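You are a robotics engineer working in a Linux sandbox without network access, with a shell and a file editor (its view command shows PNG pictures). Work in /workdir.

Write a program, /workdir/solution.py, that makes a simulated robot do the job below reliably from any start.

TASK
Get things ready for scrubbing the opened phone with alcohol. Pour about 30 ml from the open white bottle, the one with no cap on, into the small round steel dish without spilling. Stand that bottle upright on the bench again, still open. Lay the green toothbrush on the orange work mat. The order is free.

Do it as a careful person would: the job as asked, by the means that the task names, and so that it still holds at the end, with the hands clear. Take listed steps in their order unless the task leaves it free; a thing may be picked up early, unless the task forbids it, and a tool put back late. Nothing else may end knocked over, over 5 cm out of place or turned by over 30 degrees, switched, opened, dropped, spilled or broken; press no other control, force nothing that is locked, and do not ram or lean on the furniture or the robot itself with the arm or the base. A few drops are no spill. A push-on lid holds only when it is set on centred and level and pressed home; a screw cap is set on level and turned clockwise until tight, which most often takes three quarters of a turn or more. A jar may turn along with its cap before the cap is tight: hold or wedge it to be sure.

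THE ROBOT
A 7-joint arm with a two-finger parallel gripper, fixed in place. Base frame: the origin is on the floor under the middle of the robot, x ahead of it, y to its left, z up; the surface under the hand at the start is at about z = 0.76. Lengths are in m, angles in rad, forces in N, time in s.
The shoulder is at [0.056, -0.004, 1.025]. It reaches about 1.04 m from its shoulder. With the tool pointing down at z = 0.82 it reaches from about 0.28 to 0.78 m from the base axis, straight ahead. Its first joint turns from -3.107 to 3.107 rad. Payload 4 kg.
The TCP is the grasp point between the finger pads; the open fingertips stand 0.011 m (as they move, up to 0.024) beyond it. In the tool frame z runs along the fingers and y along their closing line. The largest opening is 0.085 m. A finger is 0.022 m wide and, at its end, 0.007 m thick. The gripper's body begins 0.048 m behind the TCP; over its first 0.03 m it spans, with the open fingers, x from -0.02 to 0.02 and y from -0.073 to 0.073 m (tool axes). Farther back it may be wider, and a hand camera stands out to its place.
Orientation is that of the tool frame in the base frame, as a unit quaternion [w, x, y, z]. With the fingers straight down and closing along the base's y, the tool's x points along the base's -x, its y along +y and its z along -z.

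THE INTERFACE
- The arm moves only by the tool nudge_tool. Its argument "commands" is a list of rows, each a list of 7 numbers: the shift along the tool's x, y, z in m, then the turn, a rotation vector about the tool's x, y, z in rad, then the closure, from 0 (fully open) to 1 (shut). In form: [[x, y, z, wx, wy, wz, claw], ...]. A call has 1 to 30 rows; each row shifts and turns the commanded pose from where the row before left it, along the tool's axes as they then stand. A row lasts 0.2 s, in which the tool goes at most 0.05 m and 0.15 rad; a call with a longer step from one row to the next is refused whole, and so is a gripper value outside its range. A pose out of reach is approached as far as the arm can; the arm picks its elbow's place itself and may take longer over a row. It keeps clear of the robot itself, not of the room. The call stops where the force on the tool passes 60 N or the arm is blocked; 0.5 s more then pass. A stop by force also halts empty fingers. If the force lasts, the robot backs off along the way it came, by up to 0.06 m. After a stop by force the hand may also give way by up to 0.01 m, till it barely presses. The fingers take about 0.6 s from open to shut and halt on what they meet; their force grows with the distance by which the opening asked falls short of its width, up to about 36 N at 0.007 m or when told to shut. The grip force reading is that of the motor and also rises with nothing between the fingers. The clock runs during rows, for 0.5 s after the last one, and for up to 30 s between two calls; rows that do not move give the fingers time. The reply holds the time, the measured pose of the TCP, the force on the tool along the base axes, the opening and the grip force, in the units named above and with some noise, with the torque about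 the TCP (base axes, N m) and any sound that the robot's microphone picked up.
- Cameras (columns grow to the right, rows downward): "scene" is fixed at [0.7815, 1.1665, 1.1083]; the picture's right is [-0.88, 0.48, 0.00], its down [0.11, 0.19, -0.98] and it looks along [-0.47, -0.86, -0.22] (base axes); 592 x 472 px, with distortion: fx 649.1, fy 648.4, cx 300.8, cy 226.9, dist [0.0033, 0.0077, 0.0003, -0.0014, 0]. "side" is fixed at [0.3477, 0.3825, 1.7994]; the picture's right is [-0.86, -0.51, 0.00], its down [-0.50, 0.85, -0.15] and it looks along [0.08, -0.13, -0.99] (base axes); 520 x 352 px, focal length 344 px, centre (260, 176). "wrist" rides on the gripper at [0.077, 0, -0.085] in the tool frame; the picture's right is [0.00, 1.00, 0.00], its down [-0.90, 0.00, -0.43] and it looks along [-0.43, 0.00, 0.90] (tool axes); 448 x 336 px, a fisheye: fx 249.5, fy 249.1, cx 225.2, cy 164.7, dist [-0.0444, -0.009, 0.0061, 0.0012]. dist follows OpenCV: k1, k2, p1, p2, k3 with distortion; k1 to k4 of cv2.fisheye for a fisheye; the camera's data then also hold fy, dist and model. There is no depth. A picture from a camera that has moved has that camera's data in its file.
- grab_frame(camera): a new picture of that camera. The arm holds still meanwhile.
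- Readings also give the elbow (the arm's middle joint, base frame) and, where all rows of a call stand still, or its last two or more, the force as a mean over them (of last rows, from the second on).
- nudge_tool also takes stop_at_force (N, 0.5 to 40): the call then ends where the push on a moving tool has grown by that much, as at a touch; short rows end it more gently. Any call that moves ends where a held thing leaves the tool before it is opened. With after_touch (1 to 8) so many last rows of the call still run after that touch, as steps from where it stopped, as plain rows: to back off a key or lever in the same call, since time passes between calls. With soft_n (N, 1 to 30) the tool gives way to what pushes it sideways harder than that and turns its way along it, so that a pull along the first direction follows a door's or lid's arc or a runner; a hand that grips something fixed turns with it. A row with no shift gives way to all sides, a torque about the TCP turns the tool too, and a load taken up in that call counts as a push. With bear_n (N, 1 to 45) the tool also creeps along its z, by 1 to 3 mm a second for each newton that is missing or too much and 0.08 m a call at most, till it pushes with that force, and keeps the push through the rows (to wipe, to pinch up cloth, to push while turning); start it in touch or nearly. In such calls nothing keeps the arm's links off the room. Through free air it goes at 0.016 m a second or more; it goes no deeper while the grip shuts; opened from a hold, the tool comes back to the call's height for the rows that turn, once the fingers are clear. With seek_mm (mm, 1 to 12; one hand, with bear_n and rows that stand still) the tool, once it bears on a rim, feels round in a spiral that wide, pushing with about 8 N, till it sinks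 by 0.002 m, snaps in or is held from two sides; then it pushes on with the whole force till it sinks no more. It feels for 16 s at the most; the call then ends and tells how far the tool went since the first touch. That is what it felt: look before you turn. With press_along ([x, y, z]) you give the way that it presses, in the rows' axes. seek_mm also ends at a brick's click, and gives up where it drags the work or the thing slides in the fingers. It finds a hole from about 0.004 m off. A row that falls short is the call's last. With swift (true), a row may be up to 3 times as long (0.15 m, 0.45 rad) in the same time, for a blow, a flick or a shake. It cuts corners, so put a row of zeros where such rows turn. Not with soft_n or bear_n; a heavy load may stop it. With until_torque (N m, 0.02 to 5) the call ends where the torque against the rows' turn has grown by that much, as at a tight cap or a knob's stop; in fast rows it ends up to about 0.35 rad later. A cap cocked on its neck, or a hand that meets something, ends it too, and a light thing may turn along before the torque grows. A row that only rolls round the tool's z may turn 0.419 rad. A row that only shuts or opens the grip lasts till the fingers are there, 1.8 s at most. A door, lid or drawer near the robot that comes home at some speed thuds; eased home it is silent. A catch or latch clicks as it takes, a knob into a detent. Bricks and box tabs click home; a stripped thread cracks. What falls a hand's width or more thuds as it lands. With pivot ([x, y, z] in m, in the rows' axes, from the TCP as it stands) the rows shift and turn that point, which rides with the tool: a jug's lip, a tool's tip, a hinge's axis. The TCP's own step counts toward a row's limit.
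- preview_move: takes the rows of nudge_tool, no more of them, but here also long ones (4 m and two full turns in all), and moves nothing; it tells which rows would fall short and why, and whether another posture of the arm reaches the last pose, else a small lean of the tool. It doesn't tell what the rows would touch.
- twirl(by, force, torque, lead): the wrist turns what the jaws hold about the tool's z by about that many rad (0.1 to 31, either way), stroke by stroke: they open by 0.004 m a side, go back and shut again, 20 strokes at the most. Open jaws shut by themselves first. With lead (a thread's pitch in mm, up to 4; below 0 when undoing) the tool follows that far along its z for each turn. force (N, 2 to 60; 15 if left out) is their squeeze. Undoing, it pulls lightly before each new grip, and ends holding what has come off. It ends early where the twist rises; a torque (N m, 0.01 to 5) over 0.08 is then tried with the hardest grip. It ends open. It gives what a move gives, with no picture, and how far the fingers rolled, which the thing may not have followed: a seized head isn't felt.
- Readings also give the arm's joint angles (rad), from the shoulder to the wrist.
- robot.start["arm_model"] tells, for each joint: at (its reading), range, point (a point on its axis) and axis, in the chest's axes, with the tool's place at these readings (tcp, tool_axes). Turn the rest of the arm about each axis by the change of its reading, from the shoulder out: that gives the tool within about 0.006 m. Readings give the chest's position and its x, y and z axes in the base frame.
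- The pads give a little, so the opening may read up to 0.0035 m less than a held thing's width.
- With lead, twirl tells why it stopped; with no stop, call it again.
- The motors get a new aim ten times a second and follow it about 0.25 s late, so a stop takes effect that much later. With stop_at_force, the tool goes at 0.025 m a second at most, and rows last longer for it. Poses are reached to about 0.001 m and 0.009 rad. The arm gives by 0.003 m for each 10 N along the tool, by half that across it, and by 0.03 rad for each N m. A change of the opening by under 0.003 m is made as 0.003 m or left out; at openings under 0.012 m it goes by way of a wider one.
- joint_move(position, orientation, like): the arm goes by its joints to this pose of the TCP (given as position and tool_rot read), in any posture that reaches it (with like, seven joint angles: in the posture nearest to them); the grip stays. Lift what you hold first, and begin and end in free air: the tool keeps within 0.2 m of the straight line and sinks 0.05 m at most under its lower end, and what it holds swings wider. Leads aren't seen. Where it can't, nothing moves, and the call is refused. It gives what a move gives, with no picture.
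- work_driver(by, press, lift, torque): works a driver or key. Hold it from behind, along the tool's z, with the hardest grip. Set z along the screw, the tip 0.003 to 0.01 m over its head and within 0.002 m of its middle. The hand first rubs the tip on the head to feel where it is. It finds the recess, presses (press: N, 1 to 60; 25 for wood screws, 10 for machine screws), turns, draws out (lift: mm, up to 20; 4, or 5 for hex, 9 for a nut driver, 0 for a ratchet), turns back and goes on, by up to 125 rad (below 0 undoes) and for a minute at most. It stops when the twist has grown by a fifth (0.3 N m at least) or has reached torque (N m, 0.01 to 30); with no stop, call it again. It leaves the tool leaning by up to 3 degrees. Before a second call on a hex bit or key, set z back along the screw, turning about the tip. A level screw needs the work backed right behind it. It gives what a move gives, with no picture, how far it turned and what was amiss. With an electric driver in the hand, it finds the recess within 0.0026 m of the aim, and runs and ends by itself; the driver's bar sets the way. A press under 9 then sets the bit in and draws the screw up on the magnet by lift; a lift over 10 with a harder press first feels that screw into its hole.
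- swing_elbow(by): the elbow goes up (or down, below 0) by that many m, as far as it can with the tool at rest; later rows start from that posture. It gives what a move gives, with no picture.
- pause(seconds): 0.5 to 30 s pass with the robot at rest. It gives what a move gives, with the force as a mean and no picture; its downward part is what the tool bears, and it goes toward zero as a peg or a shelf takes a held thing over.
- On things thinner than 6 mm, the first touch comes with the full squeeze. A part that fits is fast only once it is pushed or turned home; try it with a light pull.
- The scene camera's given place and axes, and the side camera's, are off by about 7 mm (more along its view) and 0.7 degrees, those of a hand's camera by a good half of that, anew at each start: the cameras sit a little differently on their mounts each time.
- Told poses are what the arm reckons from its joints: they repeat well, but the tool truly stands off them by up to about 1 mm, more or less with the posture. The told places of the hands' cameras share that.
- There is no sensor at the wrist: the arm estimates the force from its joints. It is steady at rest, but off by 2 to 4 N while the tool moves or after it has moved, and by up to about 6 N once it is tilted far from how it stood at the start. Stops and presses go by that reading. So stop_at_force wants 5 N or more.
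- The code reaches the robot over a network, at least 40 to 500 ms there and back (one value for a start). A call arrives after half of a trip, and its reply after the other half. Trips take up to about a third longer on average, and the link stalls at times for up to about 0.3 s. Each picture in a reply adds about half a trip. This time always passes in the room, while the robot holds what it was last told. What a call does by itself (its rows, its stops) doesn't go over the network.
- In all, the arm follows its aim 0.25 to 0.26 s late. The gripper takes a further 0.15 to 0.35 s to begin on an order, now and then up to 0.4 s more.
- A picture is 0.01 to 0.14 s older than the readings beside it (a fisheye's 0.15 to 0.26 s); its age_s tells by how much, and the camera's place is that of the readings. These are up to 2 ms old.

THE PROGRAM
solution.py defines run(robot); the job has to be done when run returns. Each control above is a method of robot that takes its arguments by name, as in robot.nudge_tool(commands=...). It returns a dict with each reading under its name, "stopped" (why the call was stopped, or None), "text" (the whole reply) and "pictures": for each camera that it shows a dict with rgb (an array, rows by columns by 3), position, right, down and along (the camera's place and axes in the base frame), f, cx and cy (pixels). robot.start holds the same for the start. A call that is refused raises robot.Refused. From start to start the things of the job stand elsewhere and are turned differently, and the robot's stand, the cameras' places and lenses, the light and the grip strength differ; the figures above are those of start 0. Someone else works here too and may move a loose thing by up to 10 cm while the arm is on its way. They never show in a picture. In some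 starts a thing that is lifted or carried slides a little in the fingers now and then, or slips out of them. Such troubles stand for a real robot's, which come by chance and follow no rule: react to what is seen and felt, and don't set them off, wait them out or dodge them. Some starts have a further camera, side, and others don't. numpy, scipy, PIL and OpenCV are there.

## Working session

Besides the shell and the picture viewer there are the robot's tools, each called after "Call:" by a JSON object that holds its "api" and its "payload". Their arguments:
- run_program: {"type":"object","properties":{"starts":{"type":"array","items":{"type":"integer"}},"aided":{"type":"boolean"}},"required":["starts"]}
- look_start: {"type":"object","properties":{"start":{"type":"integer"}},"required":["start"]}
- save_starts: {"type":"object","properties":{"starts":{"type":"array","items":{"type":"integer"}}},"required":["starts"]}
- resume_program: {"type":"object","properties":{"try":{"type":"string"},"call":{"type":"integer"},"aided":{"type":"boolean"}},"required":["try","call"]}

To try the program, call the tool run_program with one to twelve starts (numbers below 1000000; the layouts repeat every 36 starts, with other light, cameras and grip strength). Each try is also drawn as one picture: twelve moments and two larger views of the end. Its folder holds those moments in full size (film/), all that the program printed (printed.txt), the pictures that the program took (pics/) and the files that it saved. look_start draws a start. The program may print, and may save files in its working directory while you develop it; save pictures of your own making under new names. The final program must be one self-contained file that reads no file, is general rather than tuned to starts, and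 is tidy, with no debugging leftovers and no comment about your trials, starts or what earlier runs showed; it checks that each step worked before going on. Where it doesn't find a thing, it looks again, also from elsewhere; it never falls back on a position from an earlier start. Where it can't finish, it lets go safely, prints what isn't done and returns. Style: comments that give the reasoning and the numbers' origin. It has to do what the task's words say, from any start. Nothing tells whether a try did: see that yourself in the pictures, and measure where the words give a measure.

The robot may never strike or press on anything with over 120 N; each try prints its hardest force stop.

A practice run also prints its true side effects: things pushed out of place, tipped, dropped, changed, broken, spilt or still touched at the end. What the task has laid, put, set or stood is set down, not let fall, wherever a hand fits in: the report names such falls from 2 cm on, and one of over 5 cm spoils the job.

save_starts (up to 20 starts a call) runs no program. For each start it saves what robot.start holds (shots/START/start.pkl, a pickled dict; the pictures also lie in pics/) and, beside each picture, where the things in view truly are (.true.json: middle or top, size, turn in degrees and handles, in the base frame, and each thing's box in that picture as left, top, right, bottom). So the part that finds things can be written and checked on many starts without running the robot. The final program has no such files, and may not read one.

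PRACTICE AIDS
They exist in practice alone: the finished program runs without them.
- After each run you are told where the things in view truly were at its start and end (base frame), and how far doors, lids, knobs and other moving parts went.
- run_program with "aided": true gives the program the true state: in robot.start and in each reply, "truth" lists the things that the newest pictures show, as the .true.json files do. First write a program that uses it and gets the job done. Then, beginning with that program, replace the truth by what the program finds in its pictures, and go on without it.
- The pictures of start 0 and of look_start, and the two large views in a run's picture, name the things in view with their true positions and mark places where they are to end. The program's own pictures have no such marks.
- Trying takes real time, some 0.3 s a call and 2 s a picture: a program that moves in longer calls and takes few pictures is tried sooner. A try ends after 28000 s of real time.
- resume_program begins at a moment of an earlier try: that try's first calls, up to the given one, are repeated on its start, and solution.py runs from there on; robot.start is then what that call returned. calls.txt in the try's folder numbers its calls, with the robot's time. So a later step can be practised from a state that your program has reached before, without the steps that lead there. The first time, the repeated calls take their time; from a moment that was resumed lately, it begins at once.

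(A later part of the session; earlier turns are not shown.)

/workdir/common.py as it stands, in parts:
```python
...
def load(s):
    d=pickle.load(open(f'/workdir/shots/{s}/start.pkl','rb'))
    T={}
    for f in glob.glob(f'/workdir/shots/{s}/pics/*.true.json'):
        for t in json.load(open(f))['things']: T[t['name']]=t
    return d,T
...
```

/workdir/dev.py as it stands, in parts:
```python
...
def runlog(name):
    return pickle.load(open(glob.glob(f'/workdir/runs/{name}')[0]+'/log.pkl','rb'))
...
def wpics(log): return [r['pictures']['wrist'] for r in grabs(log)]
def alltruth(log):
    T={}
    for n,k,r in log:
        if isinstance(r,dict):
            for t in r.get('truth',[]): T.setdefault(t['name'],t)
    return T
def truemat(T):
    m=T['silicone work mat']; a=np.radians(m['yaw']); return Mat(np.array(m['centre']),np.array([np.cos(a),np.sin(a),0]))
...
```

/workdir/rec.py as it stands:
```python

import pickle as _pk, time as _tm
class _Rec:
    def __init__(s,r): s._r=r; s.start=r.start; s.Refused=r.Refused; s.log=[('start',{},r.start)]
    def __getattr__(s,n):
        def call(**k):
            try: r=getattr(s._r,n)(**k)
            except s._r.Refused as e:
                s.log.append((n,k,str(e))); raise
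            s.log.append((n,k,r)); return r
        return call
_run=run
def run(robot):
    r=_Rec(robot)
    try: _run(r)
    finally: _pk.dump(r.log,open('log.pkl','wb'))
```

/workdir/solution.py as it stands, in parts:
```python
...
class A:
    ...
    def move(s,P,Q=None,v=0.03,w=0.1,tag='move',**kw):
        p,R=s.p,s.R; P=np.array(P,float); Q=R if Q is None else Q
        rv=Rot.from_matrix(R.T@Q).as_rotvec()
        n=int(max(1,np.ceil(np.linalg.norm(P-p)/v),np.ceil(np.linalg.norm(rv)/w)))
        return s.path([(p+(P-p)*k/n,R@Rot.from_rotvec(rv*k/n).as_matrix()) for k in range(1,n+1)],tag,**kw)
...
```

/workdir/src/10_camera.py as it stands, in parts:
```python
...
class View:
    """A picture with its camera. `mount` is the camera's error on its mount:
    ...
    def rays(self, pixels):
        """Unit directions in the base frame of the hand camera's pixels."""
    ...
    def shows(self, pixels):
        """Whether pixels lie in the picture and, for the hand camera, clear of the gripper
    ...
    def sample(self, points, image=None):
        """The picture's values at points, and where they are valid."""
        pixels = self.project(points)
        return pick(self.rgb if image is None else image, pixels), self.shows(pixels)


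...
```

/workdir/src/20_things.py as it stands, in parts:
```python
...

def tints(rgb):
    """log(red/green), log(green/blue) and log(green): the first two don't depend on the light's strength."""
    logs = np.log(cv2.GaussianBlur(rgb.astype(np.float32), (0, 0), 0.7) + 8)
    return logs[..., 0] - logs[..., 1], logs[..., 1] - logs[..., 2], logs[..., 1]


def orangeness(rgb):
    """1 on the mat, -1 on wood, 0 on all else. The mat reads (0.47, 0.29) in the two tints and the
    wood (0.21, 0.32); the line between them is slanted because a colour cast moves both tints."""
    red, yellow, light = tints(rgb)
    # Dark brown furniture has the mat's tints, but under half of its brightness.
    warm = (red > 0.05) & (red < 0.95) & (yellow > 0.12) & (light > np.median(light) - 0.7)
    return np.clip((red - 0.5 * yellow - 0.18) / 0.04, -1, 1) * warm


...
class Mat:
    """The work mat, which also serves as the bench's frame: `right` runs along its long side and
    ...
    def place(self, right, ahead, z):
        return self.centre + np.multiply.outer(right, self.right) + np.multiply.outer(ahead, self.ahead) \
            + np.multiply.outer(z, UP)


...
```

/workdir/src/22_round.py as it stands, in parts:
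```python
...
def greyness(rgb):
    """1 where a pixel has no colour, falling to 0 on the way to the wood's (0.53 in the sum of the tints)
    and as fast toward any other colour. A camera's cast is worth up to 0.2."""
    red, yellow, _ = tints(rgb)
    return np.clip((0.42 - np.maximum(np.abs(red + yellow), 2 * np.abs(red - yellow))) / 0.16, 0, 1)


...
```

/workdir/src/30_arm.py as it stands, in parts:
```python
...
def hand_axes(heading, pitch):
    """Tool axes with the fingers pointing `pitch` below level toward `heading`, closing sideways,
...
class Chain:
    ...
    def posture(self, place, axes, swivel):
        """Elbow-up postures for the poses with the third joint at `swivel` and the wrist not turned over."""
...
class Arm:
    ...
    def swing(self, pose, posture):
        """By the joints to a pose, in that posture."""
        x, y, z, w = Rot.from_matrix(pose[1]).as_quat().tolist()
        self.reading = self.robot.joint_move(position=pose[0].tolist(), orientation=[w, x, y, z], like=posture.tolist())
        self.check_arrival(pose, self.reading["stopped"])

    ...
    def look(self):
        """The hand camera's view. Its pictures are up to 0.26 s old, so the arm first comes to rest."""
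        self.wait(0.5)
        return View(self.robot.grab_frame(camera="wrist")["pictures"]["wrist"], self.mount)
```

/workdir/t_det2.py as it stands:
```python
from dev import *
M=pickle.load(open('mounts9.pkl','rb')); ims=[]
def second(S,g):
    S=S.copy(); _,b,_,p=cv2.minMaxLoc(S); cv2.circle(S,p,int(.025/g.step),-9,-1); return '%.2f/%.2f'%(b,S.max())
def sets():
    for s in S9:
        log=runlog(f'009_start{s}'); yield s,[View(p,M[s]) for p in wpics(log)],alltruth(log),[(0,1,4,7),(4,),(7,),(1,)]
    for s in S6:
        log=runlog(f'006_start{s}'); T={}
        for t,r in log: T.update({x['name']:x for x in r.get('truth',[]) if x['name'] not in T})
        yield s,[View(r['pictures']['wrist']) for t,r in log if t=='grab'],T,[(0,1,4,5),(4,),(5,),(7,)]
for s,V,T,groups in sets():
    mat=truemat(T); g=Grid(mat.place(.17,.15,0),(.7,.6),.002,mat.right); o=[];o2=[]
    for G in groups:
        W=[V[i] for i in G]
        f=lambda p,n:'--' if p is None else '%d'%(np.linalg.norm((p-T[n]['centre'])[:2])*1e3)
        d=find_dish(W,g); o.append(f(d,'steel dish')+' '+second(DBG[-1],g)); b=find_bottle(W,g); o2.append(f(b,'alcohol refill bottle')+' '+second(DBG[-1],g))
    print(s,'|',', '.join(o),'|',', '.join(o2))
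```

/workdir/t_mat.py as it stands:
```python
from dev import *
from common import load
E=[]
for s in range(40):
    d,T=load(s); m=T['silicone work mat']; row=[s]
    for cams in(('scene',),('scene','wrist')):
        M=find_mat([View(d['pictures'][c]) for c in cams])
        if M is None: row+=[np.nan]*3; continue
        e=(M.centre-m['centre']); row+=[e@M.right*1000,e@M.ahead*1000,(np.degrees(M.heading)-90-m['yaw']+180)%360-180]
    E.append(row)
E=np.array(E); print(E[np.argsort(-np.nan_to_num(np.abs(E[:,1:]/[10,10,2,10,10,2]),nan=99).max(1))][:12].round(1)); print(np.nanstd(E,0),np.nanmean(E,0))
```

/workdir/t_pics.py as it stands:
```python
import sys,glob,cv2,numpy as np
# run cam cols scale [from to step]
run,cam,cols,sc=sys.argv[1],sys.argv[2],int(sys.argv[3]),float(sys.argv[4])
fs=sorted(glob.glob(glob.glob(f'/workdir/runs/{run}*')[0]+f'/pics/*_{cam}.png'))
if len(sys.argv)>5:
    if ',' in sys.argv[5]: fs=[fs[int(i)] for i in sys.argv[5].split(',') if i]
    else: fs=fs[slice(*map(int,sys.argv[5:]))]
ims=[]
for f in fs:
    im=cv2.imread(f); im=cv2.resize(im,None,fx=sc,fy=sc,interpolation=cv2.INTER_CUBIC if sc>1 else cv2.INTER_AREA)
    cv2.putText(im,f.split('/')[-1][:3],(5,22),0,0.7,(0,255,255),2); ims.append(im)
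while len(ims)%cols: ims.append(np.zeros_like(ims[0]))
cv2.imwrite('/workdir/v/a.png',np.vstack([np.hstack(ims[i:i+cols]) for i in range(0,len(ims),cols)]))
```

View /workdir/runs/009_start7/film.png

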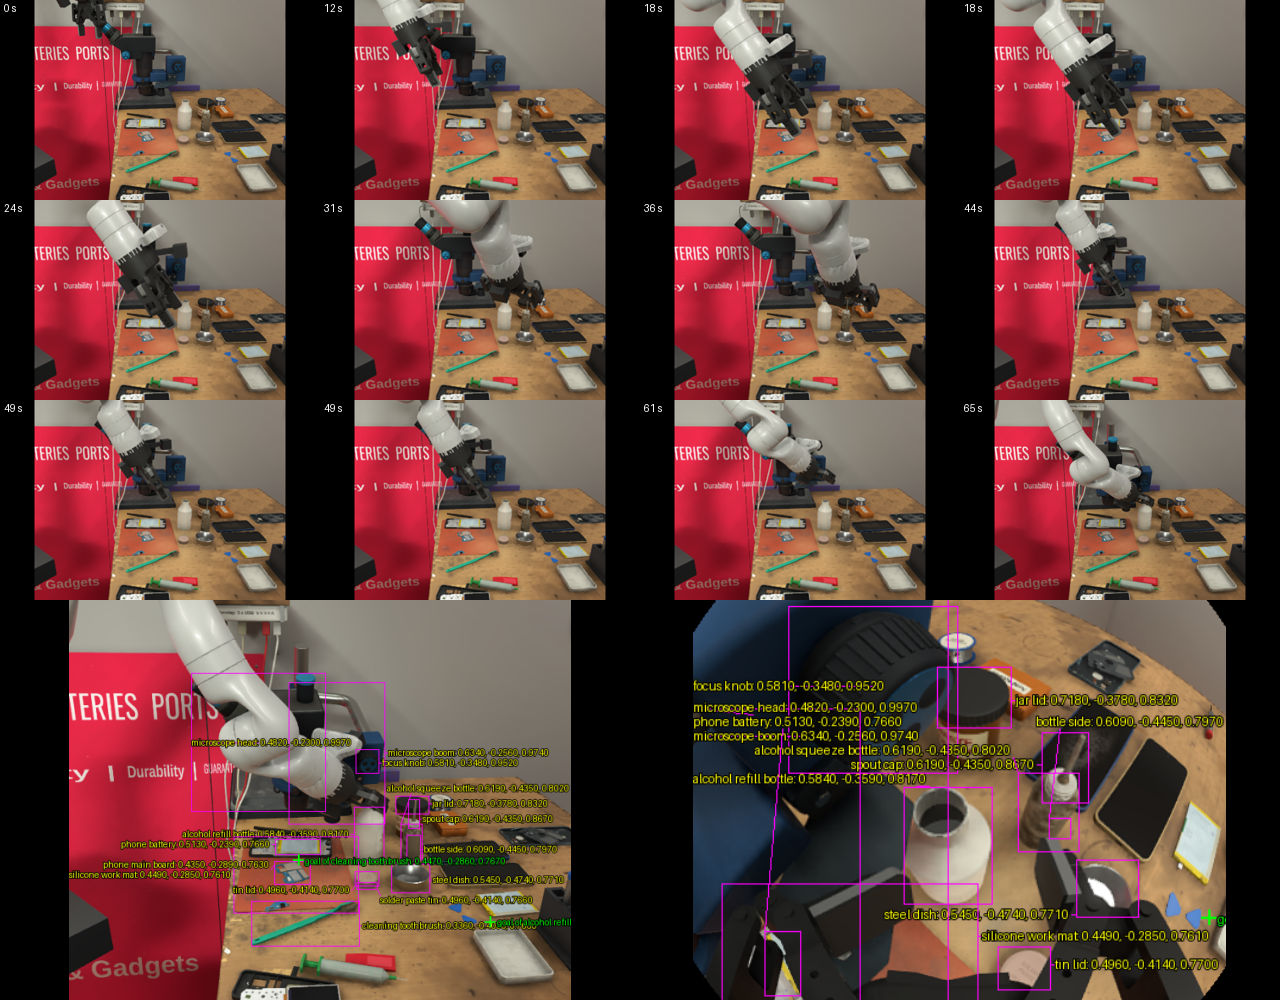

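```bash
cd /workdir && python - <<'E'
s=open('src/20_things.py').read()
i=s.index('def tints'); j=s.index('def orangeness')
s=s[:i]+'''def tints(rgb):
    """log(red/green), log(green/blue) and log(green). The first two don't depend on the light's strength,
    and are freed of the camera's colour cast by making the bench's light wood read (0.21, 0.32)."""
    logs = np.log(cv2.GaussianBlur(rgb.astype(np.float32), (0, 0), 0.7) + 8)
    red, yellow, light = logs[..., 0] - logs[..., 1], logs[..., 1] - logs[..., 2], logs[..., 1]
    wood = (np.abs(red - 0.21) < 0.15) & (np.abs(yellow - 0.33) < 0.15)
    if wood.mean() > 0.03:
        wood &= light > np.median(light[wood])
        red, yellow = red - np.median(red[wood]) + 0.21, yellow - np.median(yellow[wood]) + 0.32
    return red, yellow, light


'''+s[j:]
s=s.replace('''The mat reads (0.47, 0.29) in the two tints and the
    wood (0.21, 0.32); the line between them is slanted because a colour cast moves both tints."""''','''The mat reads (0.47, 0.29) in the two tints."""''')
open('src/20_things.py','w').write(s)
s=open('src/22_round.py').read()
s=s.replace(''' and as fast toward any other colour. A camera's cast is worth up to 0.2."""''',''' and as fast toward any other colour."""''').replace("np.clip((0.42 - np.maximum(np.abs(red + yellow), 2 * np.abs(red - yellow))) / 0.16, 0, 1)","np.clip((0.42 - np.maximum(np.abs(red + yellow), 2 * np.abs(red - yellow))) / 0.14, 0, 1)")
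open('src/22_round.py','w').write(s)
E
python t_det2.py | cut -d'|' -f1,2 | head -12;  python t_mat.py | head -4
cat > x4.py <<'E'
def run(robot):
    arm=Arm(robot); pics=robot.start['pictures']
    T={t['name']:t for t in robot.start['truth']}; m=T['silicone work mat']; a=np.radians(m['yaw']); mat=Mat(np.array(m['centre']),np.array([np.cos(a),np.sin(a),0]))
    def go(pose):
        q,miss=arm.chain.posture(pose[0][None],pose[1][None],0.0)
        arm.swing(pose,q[0])
    def station(r,a,z,h,p): return mat.place(r,a,z),hand_axes(mat.heading+np.radians(h),np.radians(p))
    go(station(.17,-.08,1.05,0,65))
    for st in [(.08,-.13,1.15,80,15),(.06,-.02,1.04,85,15),(.05,.08,1.04,90,25),(.05,.06,.89,80,10),(.06,.16,.95,100,20),(.05,-.05,.93,50,20)]:
        pose=station(*st); go(pose); arm.look()
        for d in ([0,.025,0],[0.025,0,0]):
            arm.move((pose[0]+pose[1]@d,pose[1])); arm.look()
E
cat src/*.py x4.py rec.py > solution.py
```

```text
0 | 1 0.60/0.23, 1 0.67/0.18, 0 0.57/0.22, 2 0.64/0.22 
4 | 1 0.63/0.22, 1 0.70/0.19, 1 0.63/0.21, 1 0.67/0.20 
6 | 2 0.57/0.22, 4 0.70/0.14, 2 0.58/0.22, 4 0.57/0.24 
7 | 2 0.66/0.24, 2 0.72/0.17, 2 0.62/0.24, 2 0.63/0.23 
9 | 2 0.62/0.23, 2 0.69/0.15, 2 0.61/0.22, 2 0.57/0.24 
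14 | 3 0.59/0.25, 2 0.69/0.16, 3 0.61/0.22, 3 0.57/0.22 
16 | 2 0.61/0.23, 2 0.68/0.16, 2 0.62/0.20, 2 0.61/0.24 
21 | 1 0.57/0.26, 1 0.63/0.17, 0 0.63/0.25, -- 0.24/0.12 
25 | 2 0.63/0.24, 2 0.74/0.19, 2 0.66/0.22, 3 0.60/0.21 
38 | 2 0.60/0.24, 2 0.69/0.15, 2 0.60/0.24, 2 0.54/0.21 
1 | 8 0.53/0.21, 10 0.56/0.17, 9 0.63/0.13, 6 0.68/0.23 
2 | 2 0.47/0.21, 1 0.55/0.20, 4 0.61/0.12, 3 0.63/0.22 
[[ 28.   29.5 -31.    1.   28.7 -33.5   2. ]
 [ 13.   32.3   1.7  -6.   30.7  -1.3  -2. ]
 [  3.   31.5  -8.8   1.   28.5  -8.8   1. ]
 [ 26.   -4.1  29.2  -4.   -4.1  26.2  -4. ]
```

Call:
{"api": "run_program", "payload": {"starts": [0], "aided": true}}

```text
start 0: the program crashed; ended at 80 s after 41 calls; force stops 0; side effects: none; picture: runs/013_start0/film.png
truly, at the start (base frame, m): alcohol refill bottle middle [0.597, 0.478, 0.817], turned 101.0 degrees; steel dish middle [0.516, 0.574, 0.771], turned 35.0 degrees; repair bench top [0.63, 0.572, 0.76], turned -45.0 degrees; cleaning toothbrush middle [0.409, 0.407, 0.766], turned -109.0 degrees; silicone work mat middle [0.285, 0.52, 0.761], turned -47.0 degrees; bath start button middle [0.614, -0.034, 0.81], slid to -0.0 (shut 0.0, open 0.002); small display middle [0.526, 0.112, 0.761], turned -44.0 degrees; bath lid middle [0.694, -0.064, 0.848], turned to -0.0 degrees (shut 0.0, open 100.0); large data plug middle [0.447, -0.1, 0.763], turned -45.0 degrees; booster button middle [0.479, -0.192, 0.784], slid to -0.0 (shut 0.0, open 0.002); small data plug middle [0.386, -0.161, 0.763], turned -45.0 degrees; ultrasonic bath middle [0.68, -0.051, 0.802], turned -135.0 degrees; heating plate dial middle [0.735, 0.107, 0.821], turned to 0.0 degrees (shut 0.0, open 180.0); battery booster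 middle [0.534, -0.201, 0.774], turned -135.0 degrees; black data lead middle [0.318, -0.031, 0.715]; button phone board middle [0.495, 0.273, 0.768], turned -51.0 degrees
truly, at the end (base frame, m): alcohol refill bottle middle [0.597, 0.478, 0.817], turned 101.0 degrees; steel dish middle [0.516, 0.574, 0.771], turned 35.0 degrees; repair bench top [0.63, 0.572, 0.76], turned -45.0 degrees; cleaning toothbrush middle [0.409, 0.407, 0.766], turned -109.0 degrees; silicone work mat middle [0.285, 0.52, 0.761], turned -47.0 degrees; spout cap middle [0.435, 0.69, 0.867], turned -45.0 degrees; focus knob middle [0.293, 0.667, 0.995], turned to -2.6 degrees (shut -180.0, open 180.0); bottle side middle [0.445, 0.679, 0.797], slid to -0.0 (shut 0.0, open 0.005); tin lid middle [0.414, 0.567, 0.77], turned -45.0 degrees; solder paste tin middle [0.414, 0.567, 0.766], turned -45.0 degrees; alcohol squeeze bottle middle [0.435, 0.69, 0.802], turned -45.0 degrees; opening pick middle [0.571, 0.602, 0.761], turned -5.0 degrees; jar lid middle [0.378, 0.789, 0.832], turned -35.0 degrees; opening pick middle [0.599, 0.581, 0.761], turned 65.0 degrees; phone main board middle [0.288, 0.505, 0.763], turned -28.0 degrees; waste solvent jar middle [0.378, 0.789, 0.797], turned -35.0 degrees
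truly, parts that move: bath start button slides from 0 (shut) to 2 (open) mm: -0 at the start, -0 to -0 on the way, -0 at the end; bath lid turns from 0 (shut) to 100 (open) degrees: -0 at the start, -0 to -0 on the way, -0 at the end; booster button slides from 0 (shut) to 2 (open) mm: -0 at the start, -0 to -0 on the way, -0 at the end; heating plate dial turns from 0 (shut) to 180 (open) degrees: 0 at the start, 0 to 0 on the way, 0 at the end; zoom knob turns from 0 (shut) to 270 (open) degrees: 0 at the start, 0 to 0 on the way, 0 at the end; syringe plunger slides from 0 (shut) to 19 (open) mm: 0 at the start, 0 to 0 on the way, 0 at the end; microscope head slides from -20 (shut) to 20 (open) mm: -0.3 at the start, -0.3 to -0.3 on the way, -0.3 at the end; focus knob turns from -180 (shut) to 180 (open) degrees: -2.5 at the start, -2.6 to -2.5 on the way, -2.6 at the end
Traceback (most recent call last):
  File "solution.py", line 621, in run
    try: _run(r)
         ~~~~^^^
  File "solution.py", line 606, in run
    arm.move((pose[0]+pose[1]@d,pose[1])); arm.look()
    ~~~~~~~~^^^^^^^^^^^^^^^^^^^^^^^^^^^^^
  File "solution.py", line 570, in move
    self.check_arrival(poses[-1], self.run_rows(self.way(poses, step)))
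    ~~~~~~~~~~~~~~~~~~^^^^^^^^^^^^^^^^^^^^^^^^^^^^^^^^^^^^^^^^^^^^^^^^^
  File "solution.py", line 576, in check_arrival
    raise Trouble(f"the hand didn't get to {pose[0].round(3)} ({stopped or 'it fell short'})")
<run_path>.Trouble: the hand didn't get to [0.458 0.605 0.95 ] (it fell short)
```

```bash
cd /workdir && cat > t_mic.py <<'E'
from dev import *
M=pickle.load(open('mounts9.pkl','rb'))
log=runlog('013_start0'); T=alltruth(log); mat=truemat(T); V=[View(p,M[0]) for p in wpics(log)]
for n,k,r in log[-4:]:
    if 'position' in r: print(n,r['position'],r['joint angles'],r['contact_force'],r['stopped'])
def cloud(view,others):
    W=lambda i:cv2.blur(i,(7,7)); L=lambda v:np.log(cv2.GaussianBlur(v.rgb.astype(np.float32).mean(2),(0,0),.8)+8)
    px=np.stack(np.indices(view.rgb.shape[:2])[::-1],-1).astype(float); rays=view.rays(px); own=L(view); mean=W(own); sp=W(own*own)-mean**2+3e-4
    D=1/np.linspace(1/.09,1/.6,120); m=np.zeros((len(D),*own.shape),np.float32)
    for o in others:
        im=L(o)
        for l,d in zip(m,D):
            s,ok=o.sample(view.at+rays*d,im); sm=W(s); l+=ok*(W(own*s)-mean*sm)/np.sqrt(sp*(W(s*s)-sm*sm+3e-4))/2
    b=m.argmax(0); good=view.shows(px)&(m.max(0)>.85)&(b>0)&(b<119)
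    far=np.abs(np.arange(120)[:,None,None]-b)>6
    good&=(m*far).max(0)<m.max(0)-.08
    good&=np.abs(b-cv2.medianBlur((b*good).astype(np.uint8),5))<=1
    return (view.at+rays*D[b][...,None])[good],view.rgb[good]
C=[cloud(V[i],V[i+1:i+3]) for i in range(0,len(V)-2,3)]
P=np.concatenate([c[0] for c in C]); col=np.concatenate([c[1] for c in C])
Q=np.c_[(P-mat.centre)@mat.right,(P-mat.centre)@mat.ahead,P[:,2]]
pickle.dump((Q,col),open('mic.pkl','wb'))
E
python t_mic.py; cat > t_mic2.py <<'E'
from dev import *
Q,col=pickle.load(open('mic.pkl','rb'))
B=np.array(eval(open('boxes.txt').read()))
k=(Q[:,2]>.8)&(Q[:,0]>-.3)&(Q[:,0]<.02); Q=Q[k]; col=col[k]
def view(a,b,ra,rb,sel=None):
    S=1100; im=np.full((int((rb[1]-rb[0])*S),int((ra[1]-ra[0])*S),3),255,np.uint8)
    f=lambda x,y:(int((x-ra[0])*S),int((rb[1]-y)*S))
    for t in np.arange(-.3,1.4,.05):
        cv2.line(im,f(t,rb[0]),f(t,rb[1]),(220,220,220)); cv2.line(im,f(ra[0],t),f(ra[1],t),(220,220,220))
        cv2.putText(im,'%.2f'%t,f(t,rb[0]+.003),0,.35,(0,0,0)); cv2.putText(im,'%.2f'%t,f(ra[0],t),0,.35,(0,0,0))
    q=Q if sel is None else Q[(Q[:,2]>sel[0])&(Q[:,2]<sel[1])]; c=col if sel is None else col[(Q[:,2]>sel[0])&(Q[:,2]<sel[1])]
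    x=((q[:,a]-ra[0])*S).astype(int); y=((rb[1]-q[:,b])*S).astype(int); ok=(x>=0)&(y>=0)&(x<im.shape[1])&(y<im.shape[0]); im[y[ok],x[ok]]=c[ok]
    for bx in B:
        if sel is None or (bx[2][0]<sel[1] and bx[2][1]>sel[0]): cv2.rectangle(im,f(bx[a][0],bx[b][0]),f(bx[a][1],bx[b][1]),(255,0,0))
    return im
ims=[view(1,2,(-.25,.3),(.78,1.27)),view(0,2,(-.3,.03),(.78,1.27)),view(0,1,(-.3,.03),(-.23,.26),(.8,.95)),view(0,1,(-.3,.03),(-.23,.26),(.95,1.3))]
H=min(i.shape[0] for i in ims); cv2.imwrite('v/a.png',np.hstack([i[:H] for i in ims])[...,::-1])
E
echo '[[(-.18,-.09),(-.125,.018),(1.03,1.14)],[(-.175,-.088),(-.185,-.1),(1.08,1.15)],[(-.104,-.069),(-.093,-.056),(1.03,1.065)],[(-.18,-.095),(-.095,.133),(.88,1.03)],[(-.128,-.06),(.037,.109),(.88,.935)]]' > boxes.txt; python t_mic2.py; cp v/a.png v/b.png; python t_pics.py 013 wrist 4 0.9 1,4,7,10,
```

```text
joint_move [0.4404, 0.5835, 0.95] [0.602, 1.504, 0.815, 0.035, -2.023, 1.904, 1.651] [-2.3, -3.0, -3.5] None
pause [0.4404, 0.5835, 0.9501] [0.602, 1.504, 0.815, 0.035, -2.023, 1.904, 1.651] [-2.3, -3.0, -3.5] None
nudge_tool [0.4414, 0.585, 0.9497] [0.6, 1.51, 0.81, 0.028, -2.028, 1.899, 1.655] [-2.5, -1.8, -3.4] None
```

View /workdir/v/b.png

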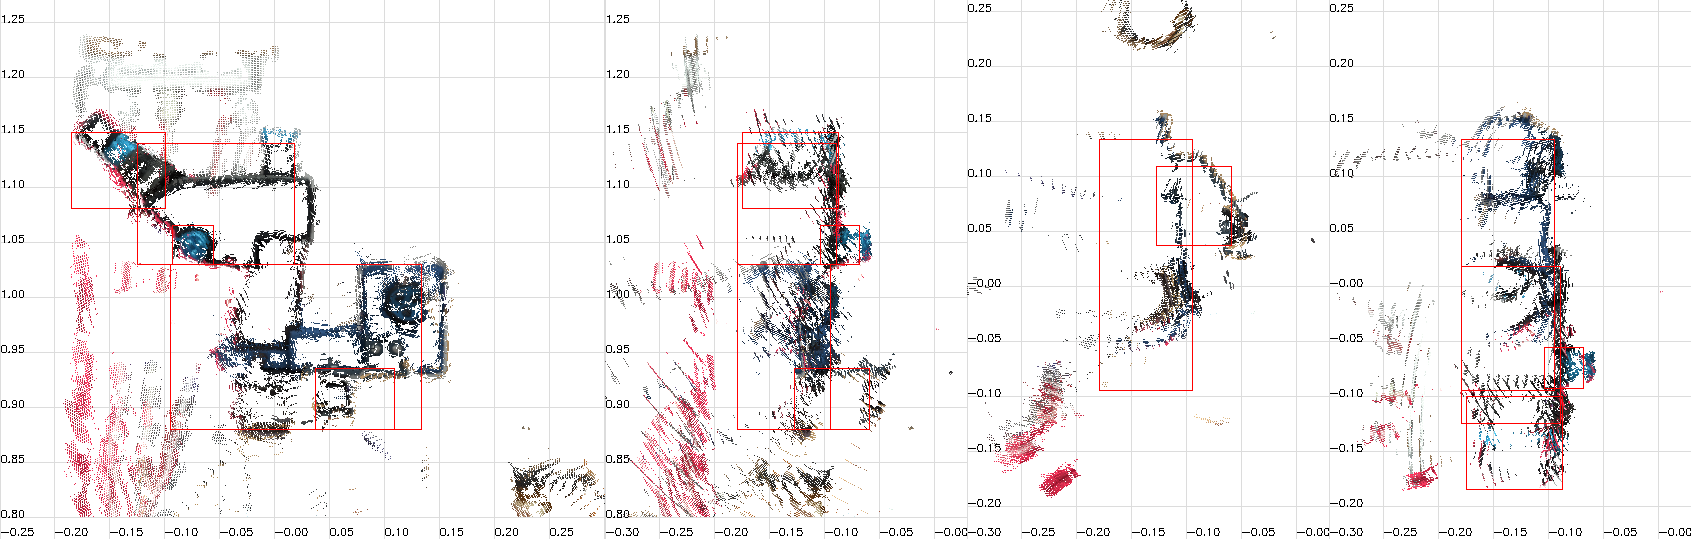

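View /workdir/v/a.png

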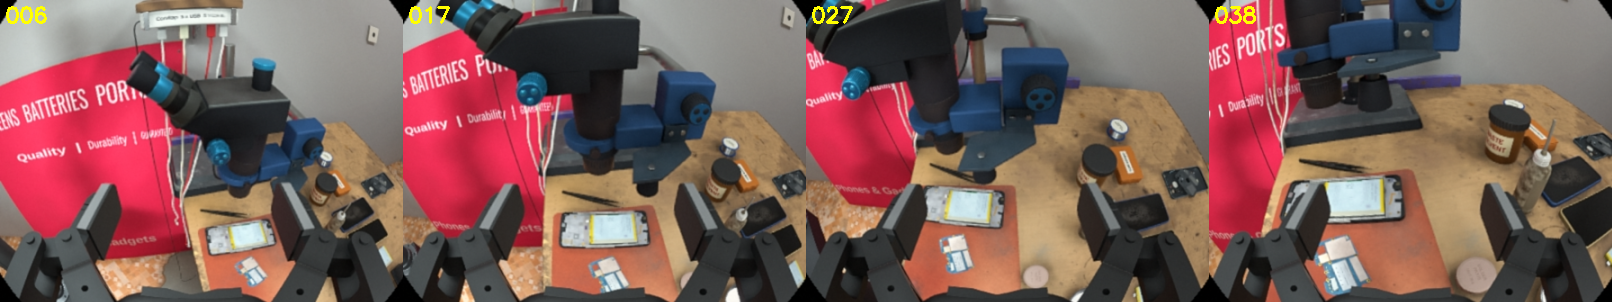

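```bash
cd /workdir && python t_pics.py 005_start0 wrist 4 0.9 1,2,3,5,
```

```text
(no output)
```

View /workdir/v/a.png

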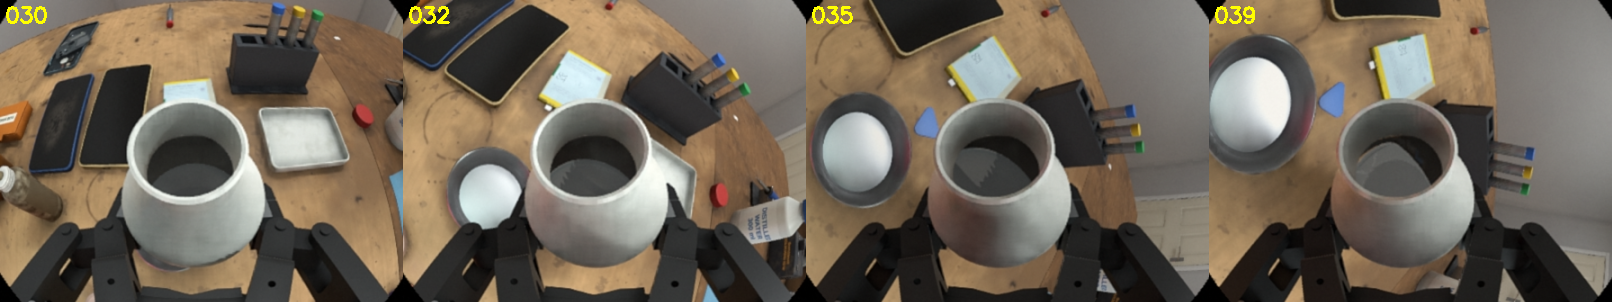

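```bash
cd /workdir && ls && cat src/00_head.py src/10_camera.py src/20_things.py
```

```text
boxes.txt
cfg.py
common.py
dev.py
mic.pkl
mounts.pkl
mounts9.pkl
pics
rec.py
runs
shots
solution.py
src
start0
t_box.py
t_cal.py
t_cal2.py
t_cal3.py
t_col.py
t_det.py
t_det2.py
t_det3.py
t_dish.py
t_geo.py
t_ik.py
t_k.py
t_lay.py
t_lev.py
t_lev2.py
t_lev3.py
t_list.py
t_mat.py
t_mat2.py
t_mic.py
t_mic2.py
t_mont.py
t_pics.py
t_pour.py
t_ring.py
t_ring2.py
v
x1.py
x2.py
x3.py
x4.py
xlib.py
import itertools

import cv2
import numpy as np
from scipy import ndimage
from scipy.optimize import least_squares
from scipy.spatial import cKDTree
from scipy.spatial.transform import Rotation as Rot

UP = np.array([0.0, 0.0, 1.0])
BENCH_Z = 0.76
MAT_SIZE = (0.257, 0.207)
BOTTLE_HEIGHT, BOTTLE_RADIUS = 0.115, 0.027
NECK_RADIUS, NECK_LENGTH, SHOULDER_HEIGHT, WALL = 0.0135, 0.015, 0.078, 0.0016
DISH_RADIUS, DISH_HEIGHT = 0.0335, 0.023


def unit(v):
    return v / np.linalg.norm(v, axis=-1, keepdims=True)


def flat(v):
    return np.array([v[0], v[1], 0.0])


def turn(rotvec):
    return Rot.from_rotvec(rotvec).as_matrix()


def vertex(three):
    """Offset of the peak of the parabola through three samples from the middle one."""
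    bend = three[0] - 2 * three[1] + three[2]
    return float(np.clip(0.5 * (three[0] - three[2]) / bend, -1, 1)) if bend < 0 else 0.0
# ---------------------------------------------------------------- cameras

class View:
    """A picture with its camera. `mount` is the camera's error on its mount:
    a shift (m) and a turn (rad), both along the camera's own axes."""

    def __init__(self, pic, mount=None):
        self.pic = pic
        self.rgb = np.asarray(pic["rgb"])
        mount = np.zeros(6) if mount is None else mount
        axes = Rot.from_matrix(np.array([pic["right"], pic["down"], pic["along"]], float).T).as_matrix()
        self.at = np.asarray(pic["position"], float) + axes @ mount[:3]
        self.axes = axes @ turn(mount[3:])
        self.focal = np.array([pic["f"], pic.get("fy", pic["f"])])
        self.centre = np.array([pic["cx"], pic["cy"]])
        self.fisheye = pic.get("model") == "fisheye"
        self.dist = np.asarray(pic.get("dist", np.zeros(5)), float)

    def _bend(self, angle):
        k, a2 = self.dist, angle * angle
        return 1 + a2 * (k[0] + a2 * (k[1] + a2 * (k[2] + a2 * k[3])))

    def project(self, points):
        """Pixels of points; those that the lens can't take in land far outside the picture."""
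        x, y, z = np.moveaxis((points - self.at) @ self.axes, -1, 0)
        r = np.hypot(x, y) + 1e-9
        angle = np.arctan2(r, z)
        if self.fisheye:
            scale = np.where(angle < 1.15, angle * self._bend(angle), 50.0) / r
        else:
            # The fixed cameras' tangential terms are worth under a pixel and are left out.
            t2 = np.tan(np.minimum(angle, 1.0)) ** 2
            scale = np.where(angle < 1.0, np.sqrt(t2) * (1 + t2 * (self.dist[0] + t2 * self.dist[1])), 50.0) / r
        return np.stack([x * scale, y * scale], -1) * self.focal + self.centre

    def rays(self, pixels):
        """Unit directions in the base frame of the hand camera's pixels."""
        xy = (pixels - self.centre) / self.focal
        bent = np.linalg.norm(xy, axis=-1) + 1e-9
        angle = bent
        for _ in range(6):
            angle = bent / self._bend(angle)
        return np.concatenate([xy * (np.sin(angle) / bent)[..., None], np.cos(angle)[..., None]], -1) @ self.axes.T

    def on_plane(self, pixels, z):
        rays = self.rays(pixels)
        return self.at + rays * ((z - self.at[2]) / rays[..., 2])[..., None]

    def shows(self, pixels):
        """Whether pixels lie in the picture and, for the hand camera, clear of the gripper
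        (the picture's lowest 42 %, but for the gap between open fingers) and of the dark corners."""
        h, w = self.rgb.shape[:2]
        x, y = pixels[..., 0], pixels[..., 1]
        inside = (x > 1) & (y > 1) & (x < w - 2) & (y < h - 2)
        if self.fisheye:
            inside &= (y < 0.55 * h) | ((np.abs(x - w / 2) < 0.12 * w) & (y < 0.85 * h))
            inside &= np.linalg.norm(pixels - self.centre, axis=-1) < 250
        return inside

    def sample(self, points, image=None):
        """The picture's values at points, and where they are valid."""
        pixels = self.project(points)
        return pick(self.rgb if image is None else image, pixels), self.shows(pixels)


def pick(image, pixels):
    """Bilinear values of an image at any array of pixels."""
    flat = pixels.reshape(-1, 2).astype(np.float32)
    # remap wants a table with fewer than 32767 rows and columns.
    table = np.concatenate([flat, np.zeros((-len(flat) % 1024, 2), np.float32)]).reshape(-1, 1024, 2)
    values = cv2.remap(image, table, None, cv2.INTER_LINEAR, borderMode=cv2.BORDER_REPLICATE)
    return values.reshape(-1, *image.shape[2:])[:len(flat)].reshape(*pixels.shape[:-1], *image.shape[2:])


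class Grid:
    """A level raster over the bench: columns along `right`, rows across it."""

    def __init__(self, centre, size, step, right=(1.0, 0.0, 0.0)):
        self.step = step
        self.right = np.asarray(right, float)
        self.ahead = np.cross(UP, self.right)
        self.corner = flat(centre) - size[0] / 2 * self.right - size[1] / 2 * self.ahead
        self.shape = (int(size[1] / step), int(size[0] / step))

    def place(self, col, row, z=BENCH_Z):
        col, row = np.asarray(col, float)[..., None], np.asarray(row, float)[..., None]
        return self.corner + self.step * (col * self.right + row * self.ahead) + np.asarray(z)[..., None] * UP

    def cell(self, points):
        offset = (points - self.corner) / self.step
        return np.stack([offset @ self.right, offset @ self.ahead], -1)

    def points(self, z=BENCH_Z):
        rows, cols = np.indices(self.shape)
        return self.place(cols, rows, z)


def calibrate(pics, grid):
    """The hand camera's mount error: the one that makes the bench's marks fall on the same
    spots from all views. Returns it with the marks' median disagreement (m)."""
    mount, misfit = np.zeros(6), np.inf
    half = 12
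    # Many of the marks lie on the mat and on thin parts, so on average they stand 2 mm proud.
    marks_z = BENCH_Z + 0.002
    # The first round searches 20 px (25 mm, three times the mount's usual error), the second refines.
    for reach in (20, 5):
        views = [View(pic, mount) for pic in pics]
        tops = []
        for view in views:
            top, valid = view.sample(grid.points(), view.rgb.astype(np.float32).mean(2))
            top = np.log(cv2.GaussianBlur(top, (0, 0), 0.9) + 12)
            tops.append((top, cv2.erode(valid.astype(np.uint8), np.ones((2 * half + 7,) * 2), borderValue=0)))
        pairs = []
        for i, j in itertools.combinations(range(len(views)), 2):
            both = tops[i][1] & tops[j][1]
            both[:half + reach] = both[-half - reach:] = both[:, :half + reach] = both[:, -half - reach:] = 0
            corners = cv2.goodFeaturesToTrack(tops[i][0], 120, 0.002, 12, mask=both, blockSize=9)
            found = []
            for x, y in np.zeros((0, 2), int) if corners is None else corners[:, 0].astype(int):
                r = half + reach
                match = cv2.matchTemplate(tops[j][0][y - r:y + r + 1, x - r:x + r + 1],
                                          tops[i][0][y - half:y + half + 1, x - half:x + half + 1], cv2.TM_CCOEFF_NORMED)
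                _, best, _, (mx, my) = cv2.minMaxLoc(match)
                if best > 0.75 and 0 < mx < 2 * reach and 0 < my < 2 * reach:
                    found.append([x, y, x - reach + mx + vertex(match[my, mx - 1:mx + 2]),
                                  y - reach + my + vertex(match[my - 1:my + 2, mx])])
            if found:
                found = np.array(found)
                pairs.append((i, j, views[i].project(grid.place(*found.T[:2])), views[j].project(grid.place(*found.T[2:]))))
        if sum(len(pair[2]) for pair in pairs) < 50:
            return mount, np.inf

        def gaps(m):
            tried = [View(pic, m) for pic in pics]
            return np.concatenate([(tried[i].on_plane(a, marks_z) - tried[j].on_plane(b, marks_z))[:, :2].ravel()
                                   for i, j, a, b in pairs])

        # Marks on things that stand proud of the bench are outliers, hence the robust loss.
        for scale in (0.002, 0.0005):
            mount = least_squares(gaps, mount, loss="cauchy", f_scale=scale, x_scale=0.005).x
        misfit = np.median(np.abs(gaps(mount)))
    return mount, misfit
# ---------------------------------------------------------------- flat things

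def tints(rgb):
    """log(red/green), log(green/blue) and log(green). The first two don't depend on the light's strength,
    and are freed of the camera's colour cast by making the bench's light wood read (0.21, 0.32)."""
    logs = np.log(cv2.GaussianBlur(rgb.astype(np.float32), (0, 0), 0.7) + 8)
    red, yellow, light = logs[..., 0] - logs[..., 1], logs[..., 1] - logs[..., 2], logs[..., 1]
    wood = (np.abs(red - 0.21) < 0.15) & (np.abs(yellow - 0.33) < 0.15)
    if wood.mean() > 0.03:
        wood &= light > np.median(light[wood])
        red, yellow = red - np.median(red[wood]) + 0.21, yellow - np.median(yellow[wood]) + 0.32
    return red, yellow, light


def orangeness(rgb):
    """1 on the mat, -1 on wood, 0 on all else. The mat reads (0.47, 0.29) in the two tints."""
    red, yellow, light = tints(rgb)
    # Dark brown furniture has the mat's tints, but under half of its brightness.
    warm = (red > 0.05) & (red < 0.95) & (yellow > 0.12) & (light > np.median(light) - 0.7)
    return np.clip((red - 0.5 * yellow - 0.18) / 0.04, -1, 1) * warm


def is_green(rgb):
    """The brush's handle: far less red than green, and no more blue than green, unlike cloths and picks."""
    red, yellow, _ = tints(rgb)
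    return (red < -0.3) & (yellow > -0.02)


def evidence(views, grid, z, weigh):
    """Mean over the views of a per-pixel weight, laid onto the plane z; 0 where no view sees it."""
    total, count = np.zeros(grid.shape, np.float32), np.zeros(grid.shape, np.float32)
    points = grid.points(z)
    for view in views:
        values, valid = view.sample(points, weigh(view.rgb).astype(np.float32))
        total += values * valid
        count += valid
    return total / np.maximum(count, 1)


def best_box(weights, grid, size, border, angles):
    """The box of that size whose mean weight most exceeds that of a border round it:
    (the excess, its centre, the direction of its first side)."""
    side = int(np.hypot(*grid.shape))
    inner, outer = (tuple(int(round((s + more) / grid.step)) | 1 for s in size) for more in (0, 2 * border))
    part = np.prod(inner) / np.prod(outer)
    best = (-np.inf,)
    for angle in angles:
        c, s = np.cos(angle), np.sin(angle)
        back = np.array([[c, -s], [s, c]])
        back = np.c_[back, np.array(grid.shape[::-1]) / 2 - back @ [side / 2, side / 2]]
        turned = cv2.warpAffine(weights, back, (side, side), flags=cv2.INTER_LINEAR | cv2.WARP_INVERSE_MAP)
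        _, excess, _, spot = cv2.minMaxLoc((cv2.blur(turned, inner) - cv2.blur(turned, outer)) / (1 - part))
        if excess > best[0]:
            best = excess, grid.place(*(back @ [*spot, 1])), c * grid.right + s * grid.ahead
    return best


class Mat:
    """The work mat, which also serves as the bench's frame: `right` runs along its long side and
    `ahead` along its short one, both as seen from the robot."""

    def __init__(self, centre, along):
        self.centre = flat(centre)
        self.right = along * np.sign(np.cross(UP, along) @ self.centre)
        self.ahead = np.cross(UP, self.right)
        self.heading = np.arctan2(self.ahead[1], self.ahead[0])

    def place(self, right, ahead, z):
        return self.centre + np.multiply.outer(right, self.right) + np.multiply.outer(ahead, self.ahead) \
            + np.multiply.outer(z, UP)


def find_mat(views):
    """The box of the mat's size that has orange inside and wood round it, or None."""
    grid = Grid(np.zeros(3), (1.9, 1.9), 0.01)
    _, centre, _ = best_box(evidence(views, grid, BENCH_Z, orangeness), grid, MAT_SIZE, 0.04, np.radians(range(0, 180, 10)))
    grid = Grid(centre, (0.46, 0.46), 0.003)
    contrast, centre, along = best_box(evidence(views, grid, BENCH_Z, orangeness), grid, MAT_SIZE, 0.018,
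                                       np.radians(range(180)))
    # A bare mat would score 2; the phone, its boards and things in the line of sight take up to half of that.
    return Mat(centre, along) if contrast > 0.6 else None
```

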